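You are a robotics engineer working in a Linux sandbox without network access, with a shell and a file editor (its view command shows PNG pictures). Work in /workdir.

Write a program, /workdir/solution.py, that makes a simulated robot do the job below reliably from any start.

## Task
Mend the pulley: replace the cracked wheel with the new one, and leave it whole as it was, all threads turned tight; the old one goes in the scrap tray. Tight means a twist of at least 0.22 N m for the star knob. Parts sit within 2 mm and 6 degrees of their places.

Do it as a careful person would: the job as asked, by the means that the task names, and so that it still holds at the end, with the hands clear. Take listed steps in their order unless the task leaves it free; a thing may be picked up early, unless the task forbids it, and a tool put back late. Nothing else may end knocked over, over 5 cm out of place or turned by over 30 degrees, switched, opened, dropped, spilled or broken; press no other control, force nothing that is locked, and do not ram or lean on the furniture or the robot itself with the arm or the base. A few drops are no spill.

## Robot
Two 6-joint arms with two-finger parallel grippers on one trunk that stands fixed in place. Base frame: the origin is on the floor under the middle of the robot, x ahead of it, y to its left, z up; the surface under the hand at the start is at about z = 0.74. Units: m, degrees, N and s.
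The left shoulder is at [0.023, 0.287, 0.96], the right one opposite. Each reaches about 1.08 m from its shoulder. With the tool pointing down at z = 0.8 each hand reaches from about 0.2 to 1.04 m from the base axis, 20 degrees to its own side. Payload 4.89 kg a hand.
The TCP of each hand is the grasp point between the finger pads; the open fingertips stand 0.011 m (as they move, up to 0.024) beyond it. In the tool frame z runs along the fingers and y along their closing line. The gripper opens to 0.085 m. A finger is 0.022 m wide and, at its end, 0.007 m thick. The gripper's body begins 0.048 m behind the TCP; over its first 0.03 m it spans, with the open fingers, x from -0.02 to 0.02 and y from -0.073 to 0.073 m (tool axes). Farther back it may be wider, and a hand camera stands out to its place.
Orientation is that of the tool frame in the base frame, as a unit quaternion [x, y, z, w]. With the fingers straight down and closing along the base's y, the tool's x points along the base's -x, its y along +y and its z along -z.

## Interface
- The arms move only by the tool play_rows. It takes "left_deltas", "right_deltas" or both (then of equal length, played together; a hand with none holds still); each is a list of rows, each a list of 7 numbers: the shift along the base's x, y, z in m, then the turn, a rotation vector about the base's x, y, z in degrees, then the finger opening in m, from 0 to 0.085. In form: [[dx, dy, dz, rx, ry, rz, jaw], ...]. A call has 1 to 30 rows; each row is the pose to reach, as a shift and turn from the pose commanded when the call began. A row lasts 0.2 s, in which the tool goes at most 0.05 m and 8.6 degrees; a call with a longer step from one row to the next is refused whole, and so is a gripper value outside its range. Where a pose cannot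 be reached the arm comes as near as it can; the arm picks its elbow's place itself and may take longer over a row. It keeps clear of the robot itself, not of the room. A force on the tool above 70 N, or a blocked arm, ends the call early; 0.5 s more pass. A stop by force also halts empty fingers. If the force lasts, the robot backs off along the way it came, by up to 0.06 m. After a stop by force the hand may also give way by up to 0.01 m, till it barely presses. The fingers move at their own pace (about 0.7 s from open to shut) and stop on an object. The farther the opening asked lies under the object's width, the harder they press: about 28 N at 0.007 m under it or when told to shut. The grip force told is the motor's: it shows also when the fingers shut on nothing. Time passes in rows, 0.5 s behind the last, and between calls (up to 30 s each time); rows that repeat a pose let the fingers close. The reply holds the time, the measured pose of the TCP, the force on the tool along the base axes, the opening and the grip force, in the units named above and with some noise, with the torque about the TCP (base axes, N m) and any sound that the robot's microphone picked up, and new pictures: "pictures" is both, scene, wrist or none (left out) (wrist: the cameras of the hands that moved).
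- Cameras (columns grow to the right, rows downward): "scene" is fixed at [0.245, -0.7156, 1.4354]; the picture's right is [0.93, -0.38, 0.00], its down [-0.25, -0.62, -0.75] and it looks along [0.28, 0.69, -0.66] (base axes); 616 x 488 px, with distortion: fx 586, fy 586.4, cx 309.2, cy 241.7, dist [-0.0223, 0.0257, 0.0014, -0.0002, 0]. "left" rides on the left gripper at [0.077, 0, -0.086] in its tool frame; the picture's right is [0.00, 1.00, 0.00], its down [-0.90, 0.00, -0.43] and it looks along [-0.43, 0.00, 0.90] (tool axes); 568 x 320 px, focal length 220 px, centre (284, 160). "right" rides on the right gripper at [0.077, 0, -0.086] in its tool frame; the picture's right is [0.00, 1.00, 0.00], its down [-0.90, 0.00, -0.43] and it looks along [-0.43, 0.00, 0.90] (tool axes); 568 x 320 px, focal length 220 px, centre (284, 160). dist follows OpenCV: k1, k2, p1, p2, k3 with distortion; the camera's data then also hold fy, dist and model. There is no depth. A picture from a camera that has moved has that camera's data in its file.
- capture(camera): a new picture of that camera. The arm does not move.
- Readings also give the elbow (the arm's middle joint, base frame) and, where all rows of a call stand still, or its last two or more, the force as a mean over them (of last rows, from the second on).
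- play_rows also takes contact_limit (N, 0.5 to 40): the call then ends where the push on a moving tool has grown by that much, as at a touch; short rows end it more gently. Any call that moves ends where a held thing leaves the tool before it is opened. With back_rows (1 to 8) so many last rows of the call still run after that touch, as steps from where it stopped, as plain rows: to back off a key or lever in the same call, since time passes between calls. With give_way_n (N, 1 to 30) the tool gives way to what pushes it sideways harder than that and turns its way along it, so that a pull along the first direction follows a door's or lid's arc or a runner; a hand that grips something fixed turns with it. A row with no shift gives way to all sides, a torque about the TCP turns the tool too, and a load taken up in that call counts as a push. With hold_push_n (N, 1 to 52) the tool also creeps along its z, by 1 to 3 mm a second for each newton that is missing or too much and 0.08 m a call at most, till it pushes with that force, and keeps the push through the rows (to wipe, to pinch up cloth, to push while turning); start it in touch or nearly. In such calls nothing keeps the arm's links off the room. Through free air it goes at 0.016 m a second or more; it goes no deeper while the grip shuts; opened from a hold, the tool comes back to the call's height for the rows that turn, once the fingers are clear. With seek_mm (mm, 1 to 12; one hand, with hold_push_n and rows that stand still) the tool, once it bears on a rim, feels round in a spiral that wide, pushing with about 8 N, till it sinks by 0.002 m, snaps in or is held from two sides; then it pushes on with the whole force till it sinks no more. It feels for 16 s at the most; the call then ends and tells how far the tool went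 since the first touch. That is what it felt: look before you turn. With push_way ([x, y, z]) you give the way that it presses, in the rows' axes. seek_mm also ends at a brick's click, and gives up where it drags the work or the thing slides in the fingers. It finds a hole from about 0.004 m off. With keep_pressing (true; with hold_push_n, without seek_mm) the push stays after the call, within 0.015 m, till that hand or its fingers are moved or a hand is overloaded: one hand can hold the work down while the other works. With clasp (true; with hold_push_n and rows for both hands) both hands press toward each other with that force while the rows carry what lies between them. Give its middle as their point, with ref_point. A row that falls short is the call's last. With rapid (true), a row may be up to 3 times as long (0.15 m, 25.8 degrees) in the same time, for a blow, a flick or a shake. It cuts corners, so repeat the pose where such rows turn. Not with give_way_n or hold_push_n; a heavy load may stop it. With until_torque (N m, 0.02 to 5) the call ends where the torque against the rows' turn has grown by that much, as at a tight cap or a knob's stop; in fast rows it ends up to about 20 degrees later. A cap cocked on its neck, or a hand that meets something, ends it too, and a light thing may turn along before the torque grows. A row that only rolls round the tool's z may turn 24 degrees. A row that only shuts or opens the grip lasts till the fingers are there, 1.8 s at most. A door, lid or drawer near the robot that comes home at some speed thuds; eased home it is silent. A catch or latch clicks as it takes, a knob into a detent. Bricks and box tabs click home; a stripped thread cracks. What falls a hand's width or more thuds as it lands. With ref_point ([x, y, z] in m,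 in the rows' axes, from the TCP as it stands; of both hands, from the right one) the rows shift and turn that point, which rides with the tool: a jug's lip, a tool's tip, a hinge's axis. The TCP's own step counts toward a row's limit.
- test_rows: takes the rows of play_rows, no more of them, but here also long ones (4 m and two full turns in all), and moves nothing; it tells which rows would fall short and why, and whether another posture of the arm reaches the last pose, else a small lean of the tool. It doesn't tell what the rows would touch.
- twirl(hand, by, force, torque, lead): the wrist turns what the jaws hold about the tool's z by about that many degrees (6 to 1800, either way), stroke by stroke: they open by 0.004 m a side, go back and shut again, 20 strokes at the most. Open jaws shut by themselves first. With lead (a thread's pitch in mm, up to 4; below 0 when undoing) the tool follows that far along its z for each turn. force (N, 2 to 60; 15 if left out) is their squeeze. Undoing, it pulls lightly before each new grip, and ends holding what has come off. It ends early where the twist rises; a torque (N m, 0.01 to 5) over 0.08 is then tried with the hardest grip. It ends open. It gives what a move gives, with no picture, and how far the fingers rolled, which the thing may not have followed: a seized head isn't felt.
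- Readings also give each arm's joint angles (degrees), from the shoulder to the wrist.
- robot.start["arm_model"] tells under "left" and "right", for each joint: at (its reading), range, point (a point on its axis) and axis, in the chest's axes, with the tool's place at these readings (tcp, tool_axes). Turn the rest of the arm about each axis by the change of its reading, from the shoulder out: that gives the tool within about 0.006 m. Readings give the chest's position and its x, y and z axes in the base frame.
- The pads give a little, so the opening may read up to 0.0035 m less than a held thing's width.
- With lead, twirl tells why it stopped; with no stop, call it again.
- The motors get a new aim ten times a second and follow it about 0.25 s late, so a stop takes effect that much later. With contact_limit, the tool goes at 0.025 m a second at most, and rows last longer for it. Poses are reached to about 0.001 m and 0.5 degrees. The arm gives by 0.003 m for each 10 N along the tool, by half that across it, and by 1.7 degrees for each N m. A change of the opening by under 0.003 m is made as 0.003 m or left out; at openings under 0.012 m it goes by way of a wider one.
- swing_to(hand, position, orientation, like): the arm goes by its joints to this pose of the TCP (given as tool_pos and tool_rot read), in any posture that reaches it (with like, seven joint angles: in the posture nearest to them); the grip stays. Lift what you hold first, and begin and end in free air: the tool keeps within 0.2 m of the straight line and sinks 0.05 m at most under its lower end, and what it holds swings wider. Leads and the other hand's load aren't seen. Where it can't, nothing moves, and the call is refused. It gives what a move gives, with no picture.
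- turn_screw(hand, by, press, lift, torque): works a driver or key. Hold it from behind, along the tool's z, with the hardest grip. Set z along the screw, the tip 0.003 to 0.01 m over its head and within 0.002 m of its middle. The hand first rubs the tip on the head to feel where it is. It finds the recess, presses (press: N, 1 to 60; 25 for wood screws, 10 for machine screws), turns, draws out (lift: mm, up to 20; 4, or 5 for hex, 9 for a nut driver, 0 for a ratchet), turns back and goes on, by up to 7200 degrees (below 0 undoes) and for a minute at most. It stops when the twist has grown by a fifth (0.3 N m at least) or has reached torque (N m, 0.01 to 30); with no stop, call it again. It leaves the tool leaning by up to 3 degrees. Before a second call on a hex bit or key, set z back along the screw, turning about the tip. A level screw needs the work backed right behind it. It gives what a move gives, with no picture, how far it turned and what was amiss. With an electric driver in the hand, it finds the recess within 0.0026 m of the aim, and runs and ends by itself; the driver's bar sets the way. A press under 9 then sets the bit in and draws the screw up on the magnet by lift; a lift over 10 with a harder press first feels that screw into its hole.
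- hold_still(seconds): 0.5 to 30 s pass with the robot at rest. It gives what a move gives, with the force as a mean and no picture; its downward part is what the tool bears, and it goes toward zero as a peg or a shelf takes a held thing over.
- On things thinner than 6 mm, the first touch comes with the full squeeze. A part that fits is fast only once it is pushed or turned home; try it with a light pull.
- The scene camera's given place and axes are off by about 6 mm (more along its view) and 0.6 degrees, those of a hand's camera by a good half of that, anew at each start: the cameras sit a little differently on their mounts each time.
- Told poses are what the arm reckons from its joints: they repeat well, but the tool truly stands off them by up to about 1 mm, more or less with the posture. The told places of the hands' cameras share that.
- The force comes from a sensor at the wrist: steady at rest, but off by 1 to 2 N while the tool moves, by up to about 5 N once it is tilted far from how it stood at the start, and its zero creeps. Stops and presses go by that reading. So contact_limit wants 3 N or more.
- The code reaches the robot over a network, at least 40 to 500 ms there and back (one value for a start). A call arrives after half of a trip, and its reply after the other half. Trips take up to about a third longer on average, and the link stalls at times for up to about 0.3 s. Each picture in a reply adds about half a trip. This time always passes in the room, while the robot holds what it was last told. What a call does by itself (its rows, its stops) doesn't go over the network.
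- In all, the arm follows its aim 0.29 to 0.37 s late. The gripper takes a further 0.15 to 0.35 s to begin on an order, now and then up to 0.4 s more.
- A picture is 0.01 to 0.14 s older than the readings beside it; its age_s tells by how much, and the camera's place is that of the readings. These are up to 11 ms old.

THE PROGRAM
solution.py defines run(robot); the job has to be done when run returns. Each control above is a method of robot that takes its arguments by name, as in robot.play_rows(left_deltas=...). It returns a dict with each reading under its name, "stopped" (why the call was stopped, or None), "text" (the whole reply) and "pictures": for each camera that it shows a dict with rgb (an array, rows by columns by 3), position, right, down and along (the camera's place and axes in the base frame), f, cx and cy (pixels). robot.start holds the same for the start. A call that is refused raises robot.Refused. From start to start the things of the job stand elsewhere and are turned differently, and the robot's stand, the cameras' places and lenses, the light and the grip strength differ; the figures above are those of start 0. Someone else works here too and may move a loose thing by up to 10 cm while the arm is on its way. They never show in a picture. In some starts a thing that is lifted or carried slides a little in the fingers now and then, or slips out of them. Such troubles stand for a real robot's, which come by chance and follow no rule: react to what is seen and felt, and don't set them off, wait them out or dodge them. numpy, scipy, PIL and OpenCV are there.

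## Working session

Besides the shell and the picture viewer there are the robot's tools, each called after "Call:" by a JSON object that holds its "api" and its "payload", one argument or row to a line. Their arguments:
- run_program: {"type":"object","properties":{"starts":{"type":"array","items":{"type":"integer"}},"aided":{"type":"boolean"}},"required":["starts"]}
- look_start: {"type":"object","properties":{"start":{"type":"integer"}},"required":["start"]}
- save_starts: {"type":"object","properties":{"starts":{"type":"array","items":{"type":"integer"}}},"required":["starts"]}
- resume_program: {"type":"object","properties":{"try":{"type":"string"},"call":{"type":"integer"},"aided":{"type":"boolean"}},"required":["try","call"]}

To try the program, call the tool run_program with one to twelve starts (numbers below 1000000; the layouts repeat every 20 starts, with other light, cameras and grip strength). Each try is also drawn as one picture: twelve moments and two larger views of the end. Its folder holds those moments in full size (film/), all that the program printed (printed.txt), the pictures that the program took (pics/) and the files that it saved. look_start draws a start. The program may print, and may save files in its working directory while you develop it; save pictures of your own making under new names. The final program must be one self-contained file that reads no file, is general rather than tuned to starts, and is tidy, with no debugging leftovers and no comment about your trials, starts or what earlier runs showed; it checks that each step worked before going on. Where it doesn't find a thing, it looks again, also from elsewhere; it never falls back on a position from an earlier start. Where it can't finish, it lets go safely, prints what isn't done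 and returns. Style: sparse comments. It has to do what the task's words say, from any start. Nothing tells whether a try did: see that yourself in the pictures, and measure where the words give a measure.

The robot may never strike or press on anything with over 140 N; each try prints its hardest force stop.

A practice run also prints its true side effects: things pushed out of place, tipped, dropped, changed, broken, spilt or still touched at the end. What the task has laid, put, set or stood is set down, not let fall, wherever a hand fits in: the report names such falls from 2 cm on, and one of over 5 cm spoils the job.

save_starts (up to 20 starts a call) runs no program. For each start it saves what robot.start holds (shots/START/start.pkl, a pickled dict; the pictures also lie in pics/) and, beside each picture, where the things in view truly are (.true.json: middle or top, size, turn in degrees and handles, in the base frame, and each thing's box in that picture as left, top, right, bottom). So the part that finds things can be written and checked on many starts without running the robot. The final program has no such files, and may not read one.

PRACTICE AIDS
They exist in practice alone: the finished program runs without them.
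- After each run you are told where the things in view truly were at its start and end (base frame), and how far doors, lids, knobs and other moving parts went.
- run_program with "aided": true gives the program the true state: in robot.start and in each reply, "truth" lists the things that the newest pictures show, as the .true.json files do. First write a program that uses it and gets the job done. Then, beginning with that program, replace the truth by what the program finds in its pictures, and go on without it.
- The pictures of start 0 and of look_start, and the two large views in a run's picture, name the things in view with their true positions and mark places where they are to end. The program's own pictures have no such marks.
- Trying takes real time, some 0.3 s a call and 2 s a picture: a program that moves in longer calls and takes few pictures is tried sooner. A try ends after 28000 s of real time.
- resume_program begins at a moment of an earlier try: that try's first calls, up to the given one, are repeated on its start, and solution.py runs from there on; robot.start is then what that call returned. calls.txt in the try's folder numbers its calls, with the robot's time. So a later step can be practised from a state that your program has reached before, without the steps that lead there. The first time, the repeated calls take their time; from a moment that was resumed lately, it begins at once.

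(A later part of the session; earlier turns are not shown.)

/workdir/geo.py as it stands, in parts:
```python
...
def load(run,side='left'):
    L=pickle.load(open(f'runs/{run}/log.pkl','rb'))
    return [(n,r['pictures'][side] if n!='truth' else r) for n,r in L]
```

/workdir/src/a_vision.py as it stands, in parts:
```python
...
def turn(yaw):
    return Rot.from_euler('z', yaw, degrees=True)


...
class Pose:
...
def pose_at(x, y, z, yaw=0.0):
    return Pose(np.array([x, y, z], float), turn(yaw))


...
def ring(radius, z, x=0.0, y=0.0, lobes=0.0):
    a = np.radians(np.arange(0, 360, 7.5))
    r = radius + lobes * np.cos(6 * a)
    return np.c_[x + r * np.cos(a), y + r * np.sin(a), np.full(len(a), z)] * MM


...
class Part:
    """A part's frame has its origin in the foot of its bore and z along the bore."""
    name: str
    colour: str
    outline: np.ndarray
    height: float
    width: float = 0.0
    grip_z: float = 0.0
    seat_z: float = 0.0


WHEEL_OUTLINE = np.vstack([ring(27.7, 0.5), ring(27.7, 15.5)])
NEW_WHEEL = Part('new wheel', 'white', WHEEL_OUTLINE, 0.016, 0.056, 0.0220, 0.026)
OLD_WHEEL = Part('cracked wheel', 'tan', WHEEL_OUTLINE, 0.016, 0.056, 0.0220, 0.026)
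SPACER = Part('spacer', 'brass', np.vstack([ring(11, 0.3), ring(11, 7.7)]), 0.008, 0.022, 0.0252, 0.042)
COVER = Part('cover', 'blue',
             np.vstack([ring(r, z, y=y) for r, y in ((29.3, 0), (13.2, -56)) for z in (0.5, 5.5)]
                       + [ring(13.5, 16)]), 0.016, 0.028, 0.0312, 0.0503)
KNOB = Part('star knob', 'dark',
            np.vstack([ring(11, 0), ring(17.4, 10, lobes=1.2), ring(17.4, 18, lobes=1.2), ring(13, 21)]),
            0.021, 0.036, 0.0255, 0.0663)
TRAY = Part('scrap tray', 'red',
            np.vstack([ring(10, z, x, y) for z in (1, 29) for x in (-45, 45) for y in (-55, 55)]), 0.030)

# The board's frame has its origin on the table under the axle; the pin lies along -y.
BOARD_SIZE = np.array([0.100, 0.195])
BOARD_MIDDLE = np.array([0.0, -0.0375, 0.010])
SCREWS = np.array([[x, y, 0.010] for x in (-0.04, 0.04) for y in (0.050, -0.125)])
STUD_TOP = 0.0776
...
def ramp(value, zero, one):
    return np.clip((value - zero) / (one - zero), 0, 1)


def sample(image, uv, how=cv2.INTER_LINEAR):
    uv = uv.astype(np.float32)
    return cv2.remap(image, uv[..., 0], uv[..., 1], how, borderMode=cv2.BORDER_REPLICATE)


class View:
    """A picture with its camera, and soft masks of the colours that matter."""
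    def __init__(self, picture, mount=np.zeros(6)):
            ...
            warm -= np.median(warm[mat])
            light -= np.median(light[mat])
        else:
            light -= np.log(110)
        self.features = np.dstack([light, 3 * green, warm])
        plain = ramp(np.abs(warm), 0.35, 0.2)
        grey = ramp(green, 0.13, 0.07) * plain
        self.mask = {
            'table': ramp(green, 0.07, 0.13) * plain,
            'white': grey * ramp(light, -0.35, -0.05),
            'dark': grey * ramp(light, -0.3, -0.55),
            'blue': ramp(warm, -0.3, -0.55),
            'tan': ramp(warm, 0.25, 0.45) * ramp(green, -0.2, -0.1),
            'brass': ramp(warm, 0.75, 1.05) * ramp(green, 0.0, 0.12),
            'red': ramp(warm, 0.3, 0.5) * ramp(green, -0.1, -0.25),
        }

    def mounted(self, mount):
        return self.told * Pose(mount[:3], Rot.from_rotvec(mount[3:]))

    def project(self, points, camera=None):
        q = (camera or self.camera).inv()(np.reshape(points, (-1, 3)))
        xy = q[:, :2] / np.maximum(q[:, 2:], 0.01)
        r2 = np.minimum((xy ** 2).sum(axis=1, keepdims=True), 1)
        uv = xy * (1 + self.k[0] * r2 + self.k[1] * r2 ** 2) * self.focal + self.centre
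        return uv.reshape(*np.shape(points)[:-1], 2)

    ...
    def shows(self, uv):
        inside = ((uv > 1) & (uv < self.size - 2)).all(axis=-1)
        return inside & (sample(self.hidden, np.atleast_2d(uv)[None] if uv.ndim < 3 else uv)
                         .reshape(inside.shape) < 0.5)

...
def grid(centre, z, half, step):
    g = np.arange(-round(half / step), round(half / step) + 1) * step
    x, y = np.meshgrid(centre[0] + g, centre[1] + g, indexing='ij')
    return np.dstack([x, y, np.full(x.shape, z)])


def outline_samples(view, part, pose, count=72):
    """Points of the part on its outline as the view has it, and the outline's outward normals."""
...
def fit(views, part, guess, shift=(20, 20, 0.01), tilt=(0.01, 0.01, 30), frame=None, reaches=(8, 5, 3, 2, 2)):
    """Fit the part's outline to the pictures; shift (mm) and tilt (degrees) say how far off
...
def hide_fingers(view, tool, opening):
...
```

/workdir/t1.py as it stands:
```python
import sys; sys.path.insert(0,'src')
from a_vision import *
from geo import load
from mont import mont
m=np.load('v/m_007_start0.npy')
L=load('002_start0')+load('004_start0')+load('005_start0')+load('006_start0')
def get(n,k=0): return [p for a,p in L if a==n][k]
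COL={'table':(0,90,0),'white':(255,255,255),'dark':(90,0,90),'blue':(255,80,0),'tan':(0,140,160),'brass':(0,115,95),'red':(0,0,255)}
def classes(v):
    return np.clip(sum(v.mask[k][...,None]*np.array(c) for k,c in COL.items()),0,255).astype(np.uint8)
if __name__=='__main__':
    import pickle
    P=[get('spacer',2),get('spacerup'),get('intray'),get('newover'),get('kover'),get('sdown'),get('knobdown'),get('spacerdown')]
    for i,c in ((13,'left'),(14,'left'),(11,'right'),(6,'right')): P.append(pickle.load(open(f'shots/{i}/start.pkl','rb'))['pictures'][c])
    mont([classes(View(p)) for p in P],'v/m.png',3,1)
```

View /workdir/v/m.png

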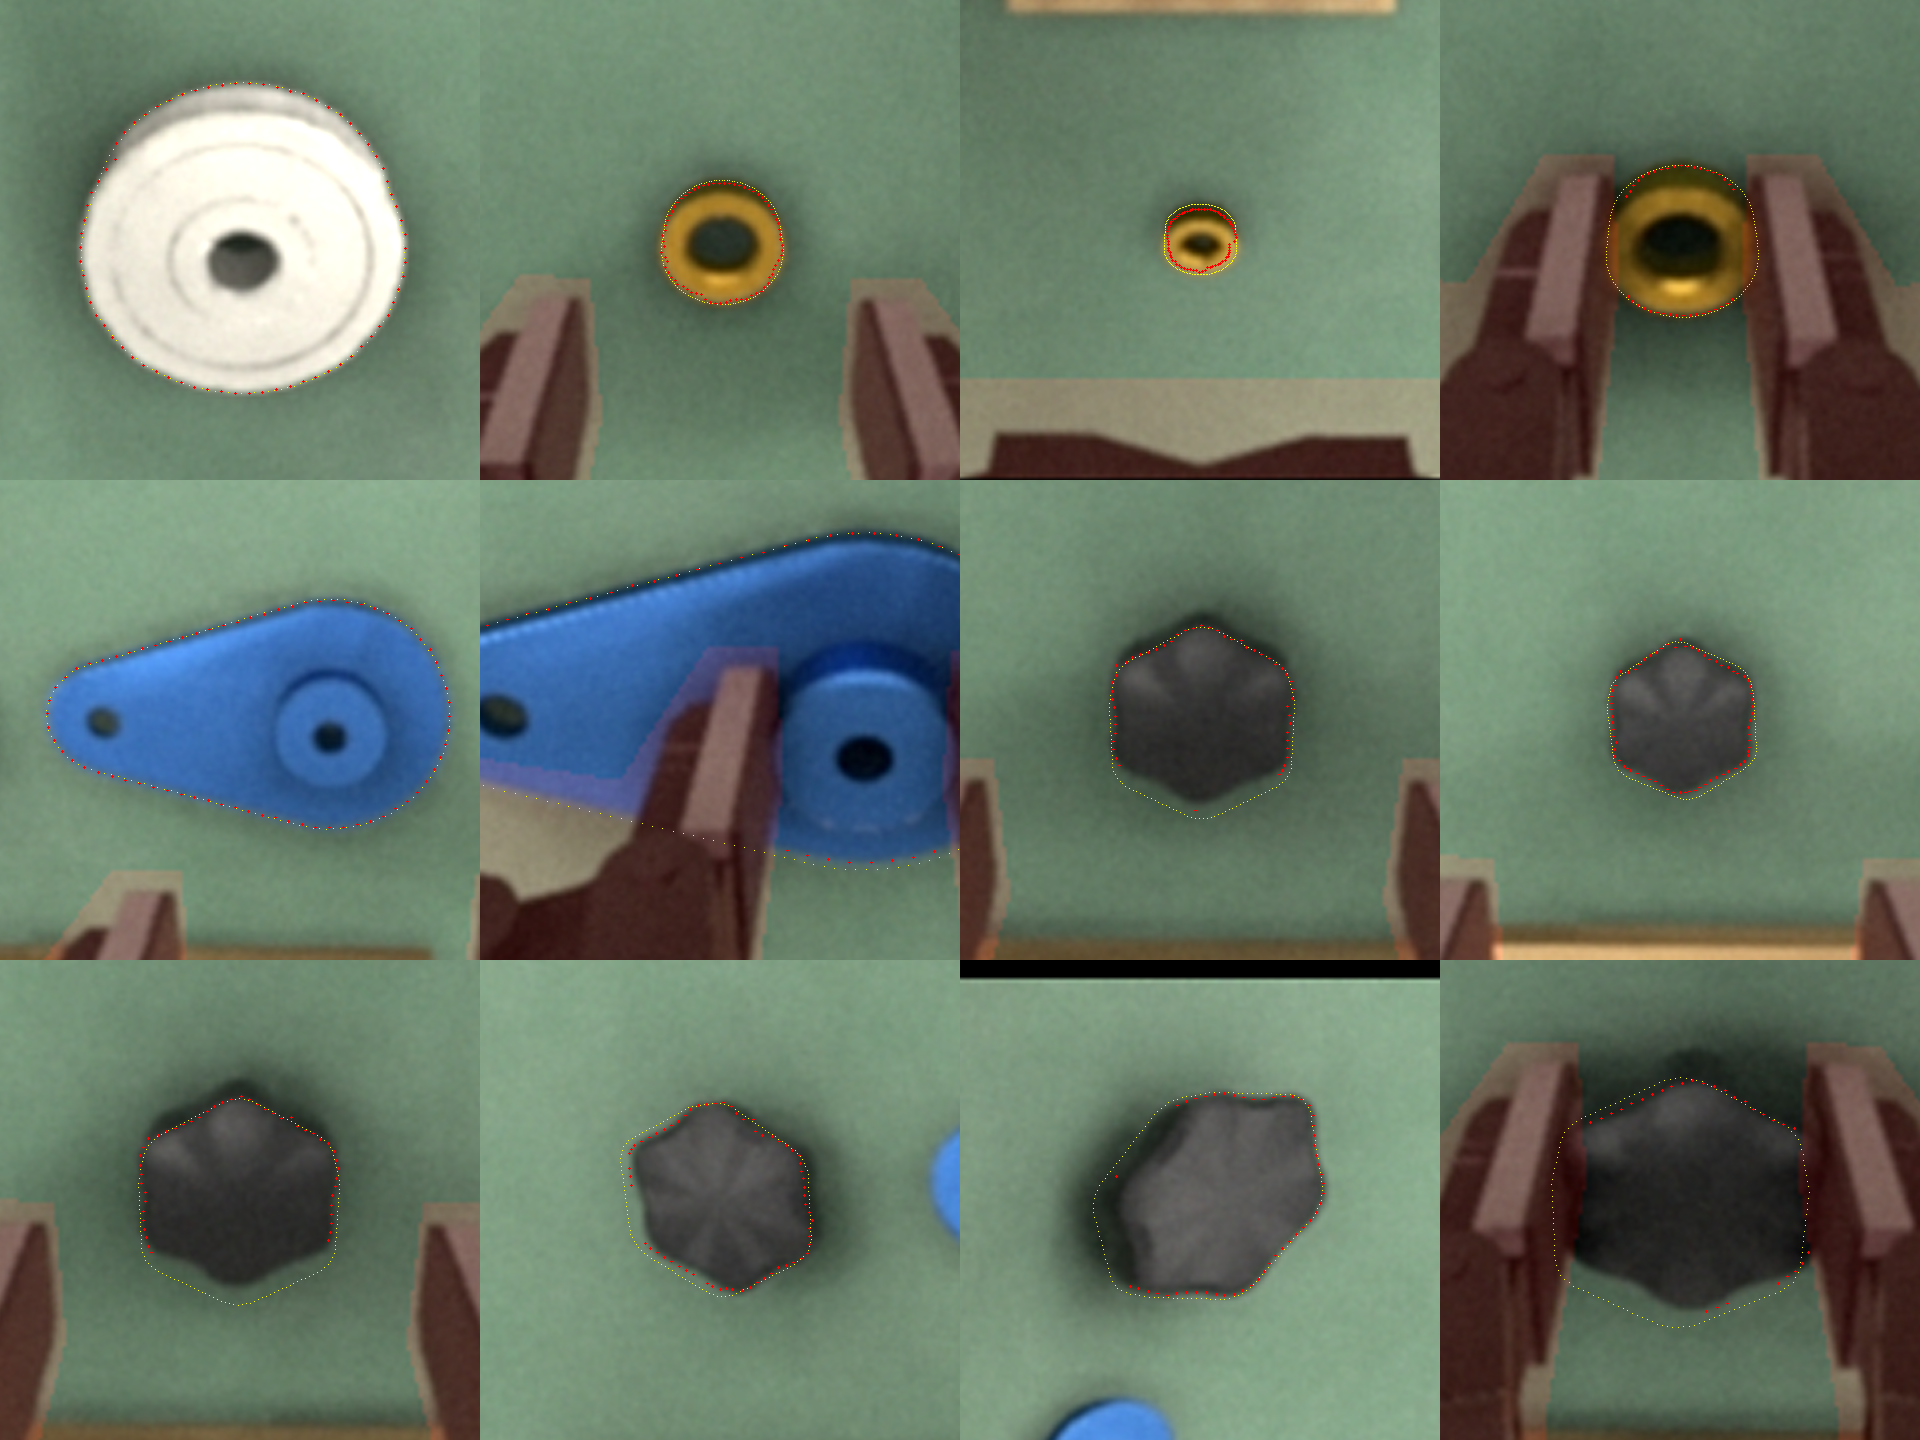

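```bash
cd /workdir; python3 - <<'EOF'
s=open('src/a_vision.py').read()
s=s.replace('''    seat_z: float = 0.0

''','''    seat_z: float = 0.0
    yaws: range = range(1)

''')
s=s.replace("+ [ring(13.5, 16)]), 0.016, 0.028, 0.0312, 0.0503)","+ [ring(13.5, 16)]), 0.016, 0.028, 0.0312, 0.0503, range(0, 360, 15))")
s=s.replace('''np.vstack([ring(11, 0), ring(17.4, 10, lobes=1.2), ring(17.4, 18, lobes=1.2), ring(13, 21)]),
            0.021, 0.036, 0.0255, 0.0663)''','''np.vstack([ring(11, 0), ring(16.8, 11, lobes=1.1), ring(16.8, 17, lobes=1.1), ring(11, 21)]),
            0.021, 0.036, 0.0255, 0.0663, range(0, 60, 20))''')
s=s.replace("for y in (-55, 55)]), 0.030)","for y in (-55, 55)]), 0.030,\n            yaws=range(0, 180, 10))")
s=s.replace('''BOARD_SIZE = np.array([0.100, 0.195])
BOARD_MIDDLE = np.array([0.0, -0.0375, 0.010])
''','''BOARD = Part('pulley board', 'tan',
             np.array([[x, y, z] for x in (-0.05, 0.05) for y in (0.060, -0.135) for z in (0, 0.01)]), 0.010,
             yaws=range(0, 180, 10))
''')
s=s.replace("'dark': grey * ramp(light, -0.3, -0.55),","'dark': np.maximum(grey * ramp(light, -0.3, -0.55), ramp(light, -1.0, -1.25) * plain),")
s=s.replace("'table': ramp(green, 0.07, 0.13) * plain,","'table': ramp(green, 0.07, 0.13) * plain * ramp(light, -1.25, -1.0),")
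s+='''

def footprint(points, step, margin, half):
    """The points' outline from above, widened by margin, as a mask round the origin."""
    n = round(half / step)
    cells = cv2.convexHull((points[:, 1::-1] / step * 16 + 16 * n).round().astype(np.int32))
    mask = cv2.fillConvexPoly(np.zeros((2 * n + 1,) * 2, np.uint8), cells, 1, shift=4)
    return (cv2.distanceTransform(1 - mask, cv2.DIST_L2, 5) * step <= margin).astype(np.float32)


def candidates(view, part, centre, z, half):
    """Patches of the part's colour and shape near centre, as poses, the likeliest first."""
    size = np.linalg.norm(part.outline[:, :2], axis=1).max()
    step = float(np.clip(size / 12, 0.0015, 0.004))
    places = grid(centre, z + 0.6 * part.height, half + size + 0.02, step)
    uv = view.project(places)
    shown = view.shows(uv).astype(np.float32)
    like = sample(view.mask[part.colour], uv) * shown
    paper = sample(1 - view.mask['table'], uv) * shown
    best, best_yaw = np.zeros(shown.shape), np.zeros(shown.shape)

    def mean(image, kernel):
        seen = np.maximum(cv2.filter2D(shown, -1, kernel), 0.7 * kernel.sum())
        return cv2.filter2D(image, -1, kernel) / seen

    for yaw in part.yaws:
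        body, near, far = (footprint(turn(yaw).apply(part.outline), step, m, size + 0.016)
                           for m in (0, 0.004, 0.014))
        score = mean(like, body) - mean(like, far - near) - 0.3 * mean(paper, far - near)
        best_yaw[score > best] = yaw
        best = np.maximum(best, score)
    span = np.ones((2 * int(0.5 * size / step) + 1,) * 2, np.uint8)
    peaks = np.argwhere((best >= cv2.dilate(best, span)) & (best > 0.25))
    peaks = sorted(map(tuple, peaks), key=lambda ij: -best[ij])[:5]
    return [pose_at(*places[ij][:2], z, best_yaw[ij]) for ij in peaks]


def share_around(view, part, pose, colour):
    """How much of what borders on the part has this colour."""
    points, normals = outline_samples(view, part, pose)
    uv = view.project(pose(points))
    uv = uv + normals * max(4, 0.1 * np.ptp(uv, axis=0).min())
    shown = view.shows(uv)
    return (sample(view.mask[colour], uv[None])[0] * shown).sum() / max(shown.sum(), 20)


def fit_lying(view, part, guess, reaches=(8, 5, 3, 2, 2)):
    turns = [turn(yaw) for yaw in (part.yaws if part is KNOB else [0])]
    spin = 30 if len(part.yaws) > 1 else 0.01
    return max((fit([view], part, Pose(guess.p, t * guess.R), tilt=(0.01, 0.01, spin), reaches=reaches)
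                for t in turns), key=lambda result: result[1])


def find_screw(view, place, search):
    """The pixel of the grey screw head nearest to place on the wooden board, or None."""
    step, n = 0.0003, 23
    places = grid(place, place[2], search + n * step, step)
    uv = view.project(places)
    rgb = sample(view.rgb, uv, cv2.INTER_CUBIC) + 5
    greyness = (rgb[..., 2] - rgb[..., 0]) / (rgb[..., 2] + rgb[..., 0])
    radius = np.linalg.norm(grid((0, 0), 0, n * step, step), axis=2)
    disc = 1 / (1 + np.exp((radius - 0.0038) / 0.0005))
    match = cv2.matchTemplate(greyness, disc.astype(np.float32), cv2.TM_CCOEFF_NORMED)
    i, j = np.unravel_index(match.argmax(), match.shape)
    if match[i, j] < 0.8 or not (0 < i < len(match) - 1 and 0 < j < len(match) - 1):
        return None
    if not view.shows(uv[i:i + 2 * n + 1, j:j + 2 * n + 1]).all():
        return None
    shift = [(a - c) / (a - 2 * b + c) / 2 for a, b, c in (match[i - 1:i + 2, j], match[i, j - 1:j + 2])]
    return view.project(places[i + n, j + n] + np.r_[shift, 0] * step)


def adjust(views, board, mount, z_error, search):
    """Solve for the camera's place on its mount and the board's pose from the screws in the pictures.
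    Gives both and the number of sightings that agree with them."""
    seen = []
    for view in views:
        view.camera = view.mounted(mount)
        for screw in SCREWS:
            uv = find_screw(view, board(screw), search)
            if uv is not None:
                seen.append((view, screw, uv))
    if len(seen) < 3:
        return board, mount, 0
    scale = np.r_[[0.005] * 3, [0.008] * 3, 0.03, 0.03, z_error, 10]

    def solved(x):
        x = x * scale
        return pose_at(*(board.p + x[6:9]), board.yaw + x[9]), x[:6]

    def misses(x):
        pose, trial = solved(x)
        return np.array([view.project(pose(screw), view.mounted(trial)) - uv for view, screw, uv in seen])

    x = np.r_[mount / scale[:6], np.zeros(4)]
    x = least_squares(lambda x: np.r_[misses(x).ravel() / 0.3, x], x, loss='soft_l1', f_scale=2).x
    return *solved(x), int((np.linalg.norm(misses(x), axis=1) < 0.8).sum())
'''
open('src/a_vision.py','w').write(s)
EOF
cat > t3.py <<'EOF'
from t2 import *
import pickle,json,time,glob
for i in range(20):
    s=pickle.load(open(f'shots/{i}/start.pkl','rb'))
    T={}
    for f in glob.glob(f'shots/{i}/pics/*.true.json'):
        for t in json.load(open(f))['things']: T[t['name']]=t
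    out=[]
    for c in('left','right','scene'):
        v=View(s['pictures'][c])
        if c!='scene': hide_fingers(v,Pose(np.array(s[c+'_tool_pos']),Rot.from_quat(s[c+'_tool_rot'])),0.085)
        for part,name in((BOARD,'star knob'),(NEW_WHEEL,'new wheel'),(TRAY,'scrap tray'),(KNOB,0),(SPACER,0),(OLD_WHEEL,0),(COVER,0)):
            t0=time.time()
            for g in candidates(v,part,(0.7,0.05),0.74,0.45):
                p,q=fit_lying(v,part,g); ar=share_around(v,part,p,'table')
                if q<0.4 or ar<0.4: continue
                if name in T:
                    ref=np.array(T[name]['centre'][:2])-([0,0.0375] if part is BOARD else 0)
                    e=np.linalg.norm(p([0,-0.0375*(part is BOARD),0])[:2]-ref)*1000
                else: e=999
                out.append(f"{c[0]}:{part.name.split()[-1][:2]}{'' if name else '!'} {e:.0f} q{q:.1f} a{ar:.1f}")
    print(i,' | '.join(out))
print(time.time()-t0)
EOF
time python3 t3.py
```

```text
0 l:bo 3 q0.7 a1.0 | l:wh 2 q0.9 a1.0 | l:tr 4 q0.8 a1.0 | r:bo 5 q0.8 a0.9 | r:wh 5 q1.0 a1.0 | r:tr 6 q0.5 a1.0 | r:kn! 999 q0.5 a0.6 | s:bo 13 q0.8 a0.9 | s:wh 11 q1.0 a1.0 | s:kn! 999 q0.5 a0.6 | s:kn! 999 q0.5 a0.5
1 l:bo 4 q0.6 a1.0 | l:wh 0 q1.0 a1.0 | l:wh 280 q0.4 a0.6 | l:kn! 999 q0.6 a0.8 | l:kn! 999 q0.7 a0.8 | r:bo 6 q0.8 a0.9 | r:wh 3 q1.0 a1.0 | r:tr 4 q0.5 a1.0 | s:bo 18 q0.8 a1.0 | s:wh 22 q1.0 a1.0 | s:tr 17 q0.4 a1.0 | s:kn! 999 q0.5 a0.6 | s:co! 999 q0.7 a0.4
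2 l:bo 9 q0.7 a0.9 | l:wh 5 q0.7 a1.0 | l:wh 317 q0.4 a0.7 | l:wh 353 q0.4 a0.7 | r:bo 1 q0.8 a1.0 | r:wh 2 q0.9 a1.0 | r:tr 999 q0.5 a0.9 | r:wh! 999 q0.4 a0.7 | s:bo 9 q0.8 a1.0 | s:wh 14 q1.0 a1.0 | s:tr 999 q0.5 a0.9 | s:kn! 999 q0.6 a0.5
3 l:bo 5 q0.5 a1.0 | l:wh 1 q1.0 a1.0 | l:kn! 999 q0.4 a0.4 | r:bo 2 q0.7 a0.9 | r:wh 2 q1.0 a1.0 | r:tr 3 q0.6 a1.0 | r:kn! 999 q0.5 a0.6 | s:bo 22 q0.7 a0.9 | s:wh 20 q1.0 a1.0 | s:kn! 999 q0.4 a0.6 | s:kn! 999 q0.4 a0.7
4 l:bo 9 q0.8 a1.0 | l:wh 5 q0.7 a1.0 | l:tr 8 q0.7 a1.0 | r:bo 2 q0.7 a0.9 | r:wh 4 q1.0 a1.0 | r:wh 429 q0.5 a0.7 | r:wh 306 q0.5 a0.5 | r:tr 4 q0.4 a1.0 | r:kn! 999 q0.4 a0.6 | s:bo 8 q0.7 a0.9 | s:wh 16 q0.8 a0.8 | s:tr 4 q0.4 a1.0 | s:kn! 999 q0.7 a0.6 | s:kn! 999 q0.9 a0.5
5 l:bo 14 q0.7 a1.0 | l:wh 9 q0.9 a1.0 | l:tr 17 q0.6 a1.0 | l:kn! 999 q0.5 a0.8 | l:kn! 999 q0.7 a0.9 | r:bo 8 q0.6 a0.9 | r:wh 12 q0.7 a0.8 | r:tr 9 q0.6 a1.0 | s:bo 5 q0.6 a0.9 | s:wh 4 q1.0 a1.0
6 l:bo 10 q0.8 a1.0 | l:bo 10 q0.8 a1.0 | l:wh 2 q0.6 a1.0 | l:wh 379 q0.4 a0.5 | l:tr 14 q0.8 a1.0 | r:bo 7 q0.7 a0.8 | r:wh 13 q1.0 a1.0 | r:wh 657 q0.6 a0.7 | r:kn! 999 q0.6 a0.9 | r:kn! 999 q0.6 a0.8 | r:kn! 999 q0.5 a0.8 | r:wh! 999 q0.4 a0.5 | s:bo 14 q0.8 a0.9 | s:wh 19 q0.9 a1.0 | s:tr 13 q0.5 a1.0 | s:kn! 999 q1.0 a0.5 | s:kn! 999 q0.4 a0.7 | s:kn! 999 q0.5 a0.7 | s:kn! 999 q0.5 a0.6 | s:wh! 999 q0.4 a0.5
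7 l:bo 5 q0.7 a0.9 | l:bo 5 q0.7 a0.9 | l:wh 3 q0.8 a1.0 | r:bo 8 q0.8 a0.8 | r:wh 468 q0.5 a0.7 | r:tr 5 q0.6 a0.9 | r:kn! 999 q0.6 a0.5 | r:kn! 999 q0.5 a0.9 | s:bo 9 q1.0 a1.0 | s:wh 8 q1.0 a1.0 | s:kn! 999 q0.5 a0.6 | s:kn! 999 q0.4 a0.5
8 l:bo 4 q0.8 a0.9 | l:bo 4 q0.8 a0.9 | l:wh 2 q1.0 a1.0 | l:kn! 999 q0.4 a0.5 | l:kn! 999 q0.4 a0.5 | l:kn! 999 q1.0 a0.7 | l:wh! 999 q0.7 a0.8 | r:bo 7 q0.6 a0.9 | r:bo 7 q0.6 a0.9 | r:wh 6 q0.9 a1.0 | r:wh 559 q0.4 a0.5 | r:tr 7 q0.6 a1.0 | r:kn! 999 q0.6 a0.6 | r:wh! 999 q0.4 a0.5 | s:bo 10 q0.9 a0.9 | s:wh 12 q1.0 a0.9 | s:tr 8 q0.6 a1.0 | s:kn! 999 q0.5 a0.6 | s:wh! 999 q0.4 a0.5
9 l:bo 7 q0.8 a0.9 | l:wh 6 q0.8 a0.7 | l:wh 268 q0.5 a0.7 | l:tr 7 q0.6 a1.0 | r:bo 7 q0.8 a0.8 | r:wh 6 q0.7 a0.7 | s:bo 2 q0.8 a0.9 | s:wh 3 q0.9 a0.8 | s:tr 3 q0.8 a0.8 | s:kn! 999 q0.5 a0.5 | s:kn! 999 q0.5 a0.4
10 l:bo 4 q0.8 a1.0 | l:wh 4 q1.0 a1.0 | l:wh 293 q0.5 a0.6 | l:wh 219 q0.4 a0.6 | l:wh 347 q0.4 a0.5 | r:bo 1 q0.8 a0.9 | r:wh 2 q1.0 a1.0 | r:wh 224 q0.5 a0.8 | r:tr 6 q0.8 a1.0 | r:kn! 999 q0.4 a0.6 | s:bo 9 q0.6 a0.8 | s:wh 11 q1.0 a1.0 | s:tr 8 q0.5 a1.0 | s:kn! 999 q0.5 a0.7 | s:kn! 999 q0.5 a0.7 | s:co! 999 q0.5 a0.5
11 l:bo 9 q0.8 a1.0 | l:wh 7 q1.0 a1.0 | l:wh 459 q0.5 a0.7 | l:wh 566 q0.5 a0.7 | r:bo 3 q0.7 a1.0 | r:wh 10 q1.0 a1.0 | r:kn! 999 q0.7 a0.6 | s:bo 9 q1.0 a1.0 | s:wh 7 q0.9 a0.9 | s:tr 7 q0.5 a0.9 | s:kn! 999 q0.5 a0.6 | s:kn! 999 q0.4 a0.7 | s:kn! 999 q0.5 a0.7
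12 l:bo 1 q0.5 a0.9 | l:wh 6 q1.0 a0.8 | l:tr 5 q0.5 a1.0 | r:bo 7 q0.8 a0.8 | r:wh 7 q1.0 a0.8 | r:wh 303 q0.5 a1.0 | r:tr 6 q0.4 a1.0 | s:bo 12 q0.7 a0.9 | s:wh 11 q1.0 a0.9 | s:tr 17 q0.5 a0.8 | s:kn! 999 q0.5 a0.7
13 l:bo 9 q0.7 a0.9 | l:bo 10 q0.7 a0.9 | l:wh 12 q1.0 a1.0 | l:kn! 999 q0.5 a0.8 | r:bo 1 q0.8 a0.9 | r:wh 4 q1.0 a1.0 | r:tr 2 q0.5 a1.0 | r:kn! 999 q0.4 a0.6 | s:bo 17 q0.8 a1.0 | s:wh 14 q1.0 a0.9 | s:tr 16 q0.5 a1.0 | s:kn! 999 q0.5 a0.5
14 l:bo 3 q0.7 a1.0 | l:wh 3 q1.0 a1.0 | r:bo 3 q0.6 a1.0 | r:bo 3 q0.7 a1.0 | r:wh 5 q1.0 a1.0 | r:tr 3 q0.5 a1.0 | s:bo 8 q1.0 a1.0 | s:wh 4 q1.0 a1.0 | s:wh 821 q0.4 a0.5 | s:tr 7 q0.6 a1.0 | s:kn! 999 q0.4 a0.5
15 l:bo 9 q0.7 a1.0 | l:wh 8 q0.5 a1.0 | l:wh 239 q0.4 a0.5 | l:tr 10 q0.5 a1.0 | r:bo 6 q0.9 a1.0 | r:wh 6 q1.0 a0.9 | r:tr 4 q0.5 a1.0 | r:wh! 999 q0.4 a0.5 | r:wh! 999 q0.4 a0.5 | s:bo 7 q0.7 a1.0 | s:wh 6 q1.0 a1.0 | s:tr 10 q0.7 a0.7
16 l:bo 6 q0.8 a1.0 | l:wh 2 q1.0 a1.0 | l:wh 439 q0.5 a0.8 | l:tr 2 q0.5 a1.0 | r:bo 3 q0.8 a1.0 | r:wh 4 q1.0 a1.0 | r:wh 146 q0.4 a0.7 | r:tr 1 q0.4 a1.0 | r:kn! 999 q0.6 a0.6 | s:bo 5 q0.7 a0.9 | s:bo 5 q0.7 a0.9 | s:wh 2 q1.0 a1.0 | s:tr 5 q0.5 a1.0 | s:kn! 999 q0.9 a0.5
17 l:bo 7 q0.8 a1.0 | l:wh 6 q1.0 a1.0 | l:wh 290 q0.5 a0.8 | l:wh 412 q0.5 a0.5 | l:tr 8 q0.8 a1.0 | l:wh! 999 q0.4 a0.4 | r:bo 3 q0.7 a0.9 | r:wh 6 q1.0 a1.0 | r:tr 6 q0.5 a1.0 | r:kn! 999 q0.4 a0.6 | s:bo 3 q1.0 a1.0 | s:wh 2 q1.0 a1.0 | s:tr 4 q0.6 a1.0 | s:kn! 999 q0.4 a0.7 | s:kn! 999 q0.5 a0.6
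18 l:bo 12 q0.7 a0.9 | l:wh 6 q0.8 a1.0 | r:bo 11 q0.8 a1.0 | r:wh 8 q1.0 a1.0 | r:tr 9 q0.5 a1.0 | s:wh 3 q1.0 a1.0 | s:tr 11 q0.6 a0.8 | s:kn! 999 q0.4 a0.6
19 l:bo 8 q0.9 a1.0 | l:wh 6 q0.9 a1.0 | l:wh 257 q0.4 a0.6 | r:bo 1 q0.9 a1.0 | r:wh 1 q1.0 a1.0 | r:tr 2 q0.7 a1.0 | s:bo 5 q0.8 a1.0 | s:wh 5 q1.0 a1.0 | s:tr 6 q0.5 a1.0 | s:kn! 999 q0.7 a0.5
0.7133476734161377
real	2m35.914s
user	3m6.932s
sys	0m1.843s
```

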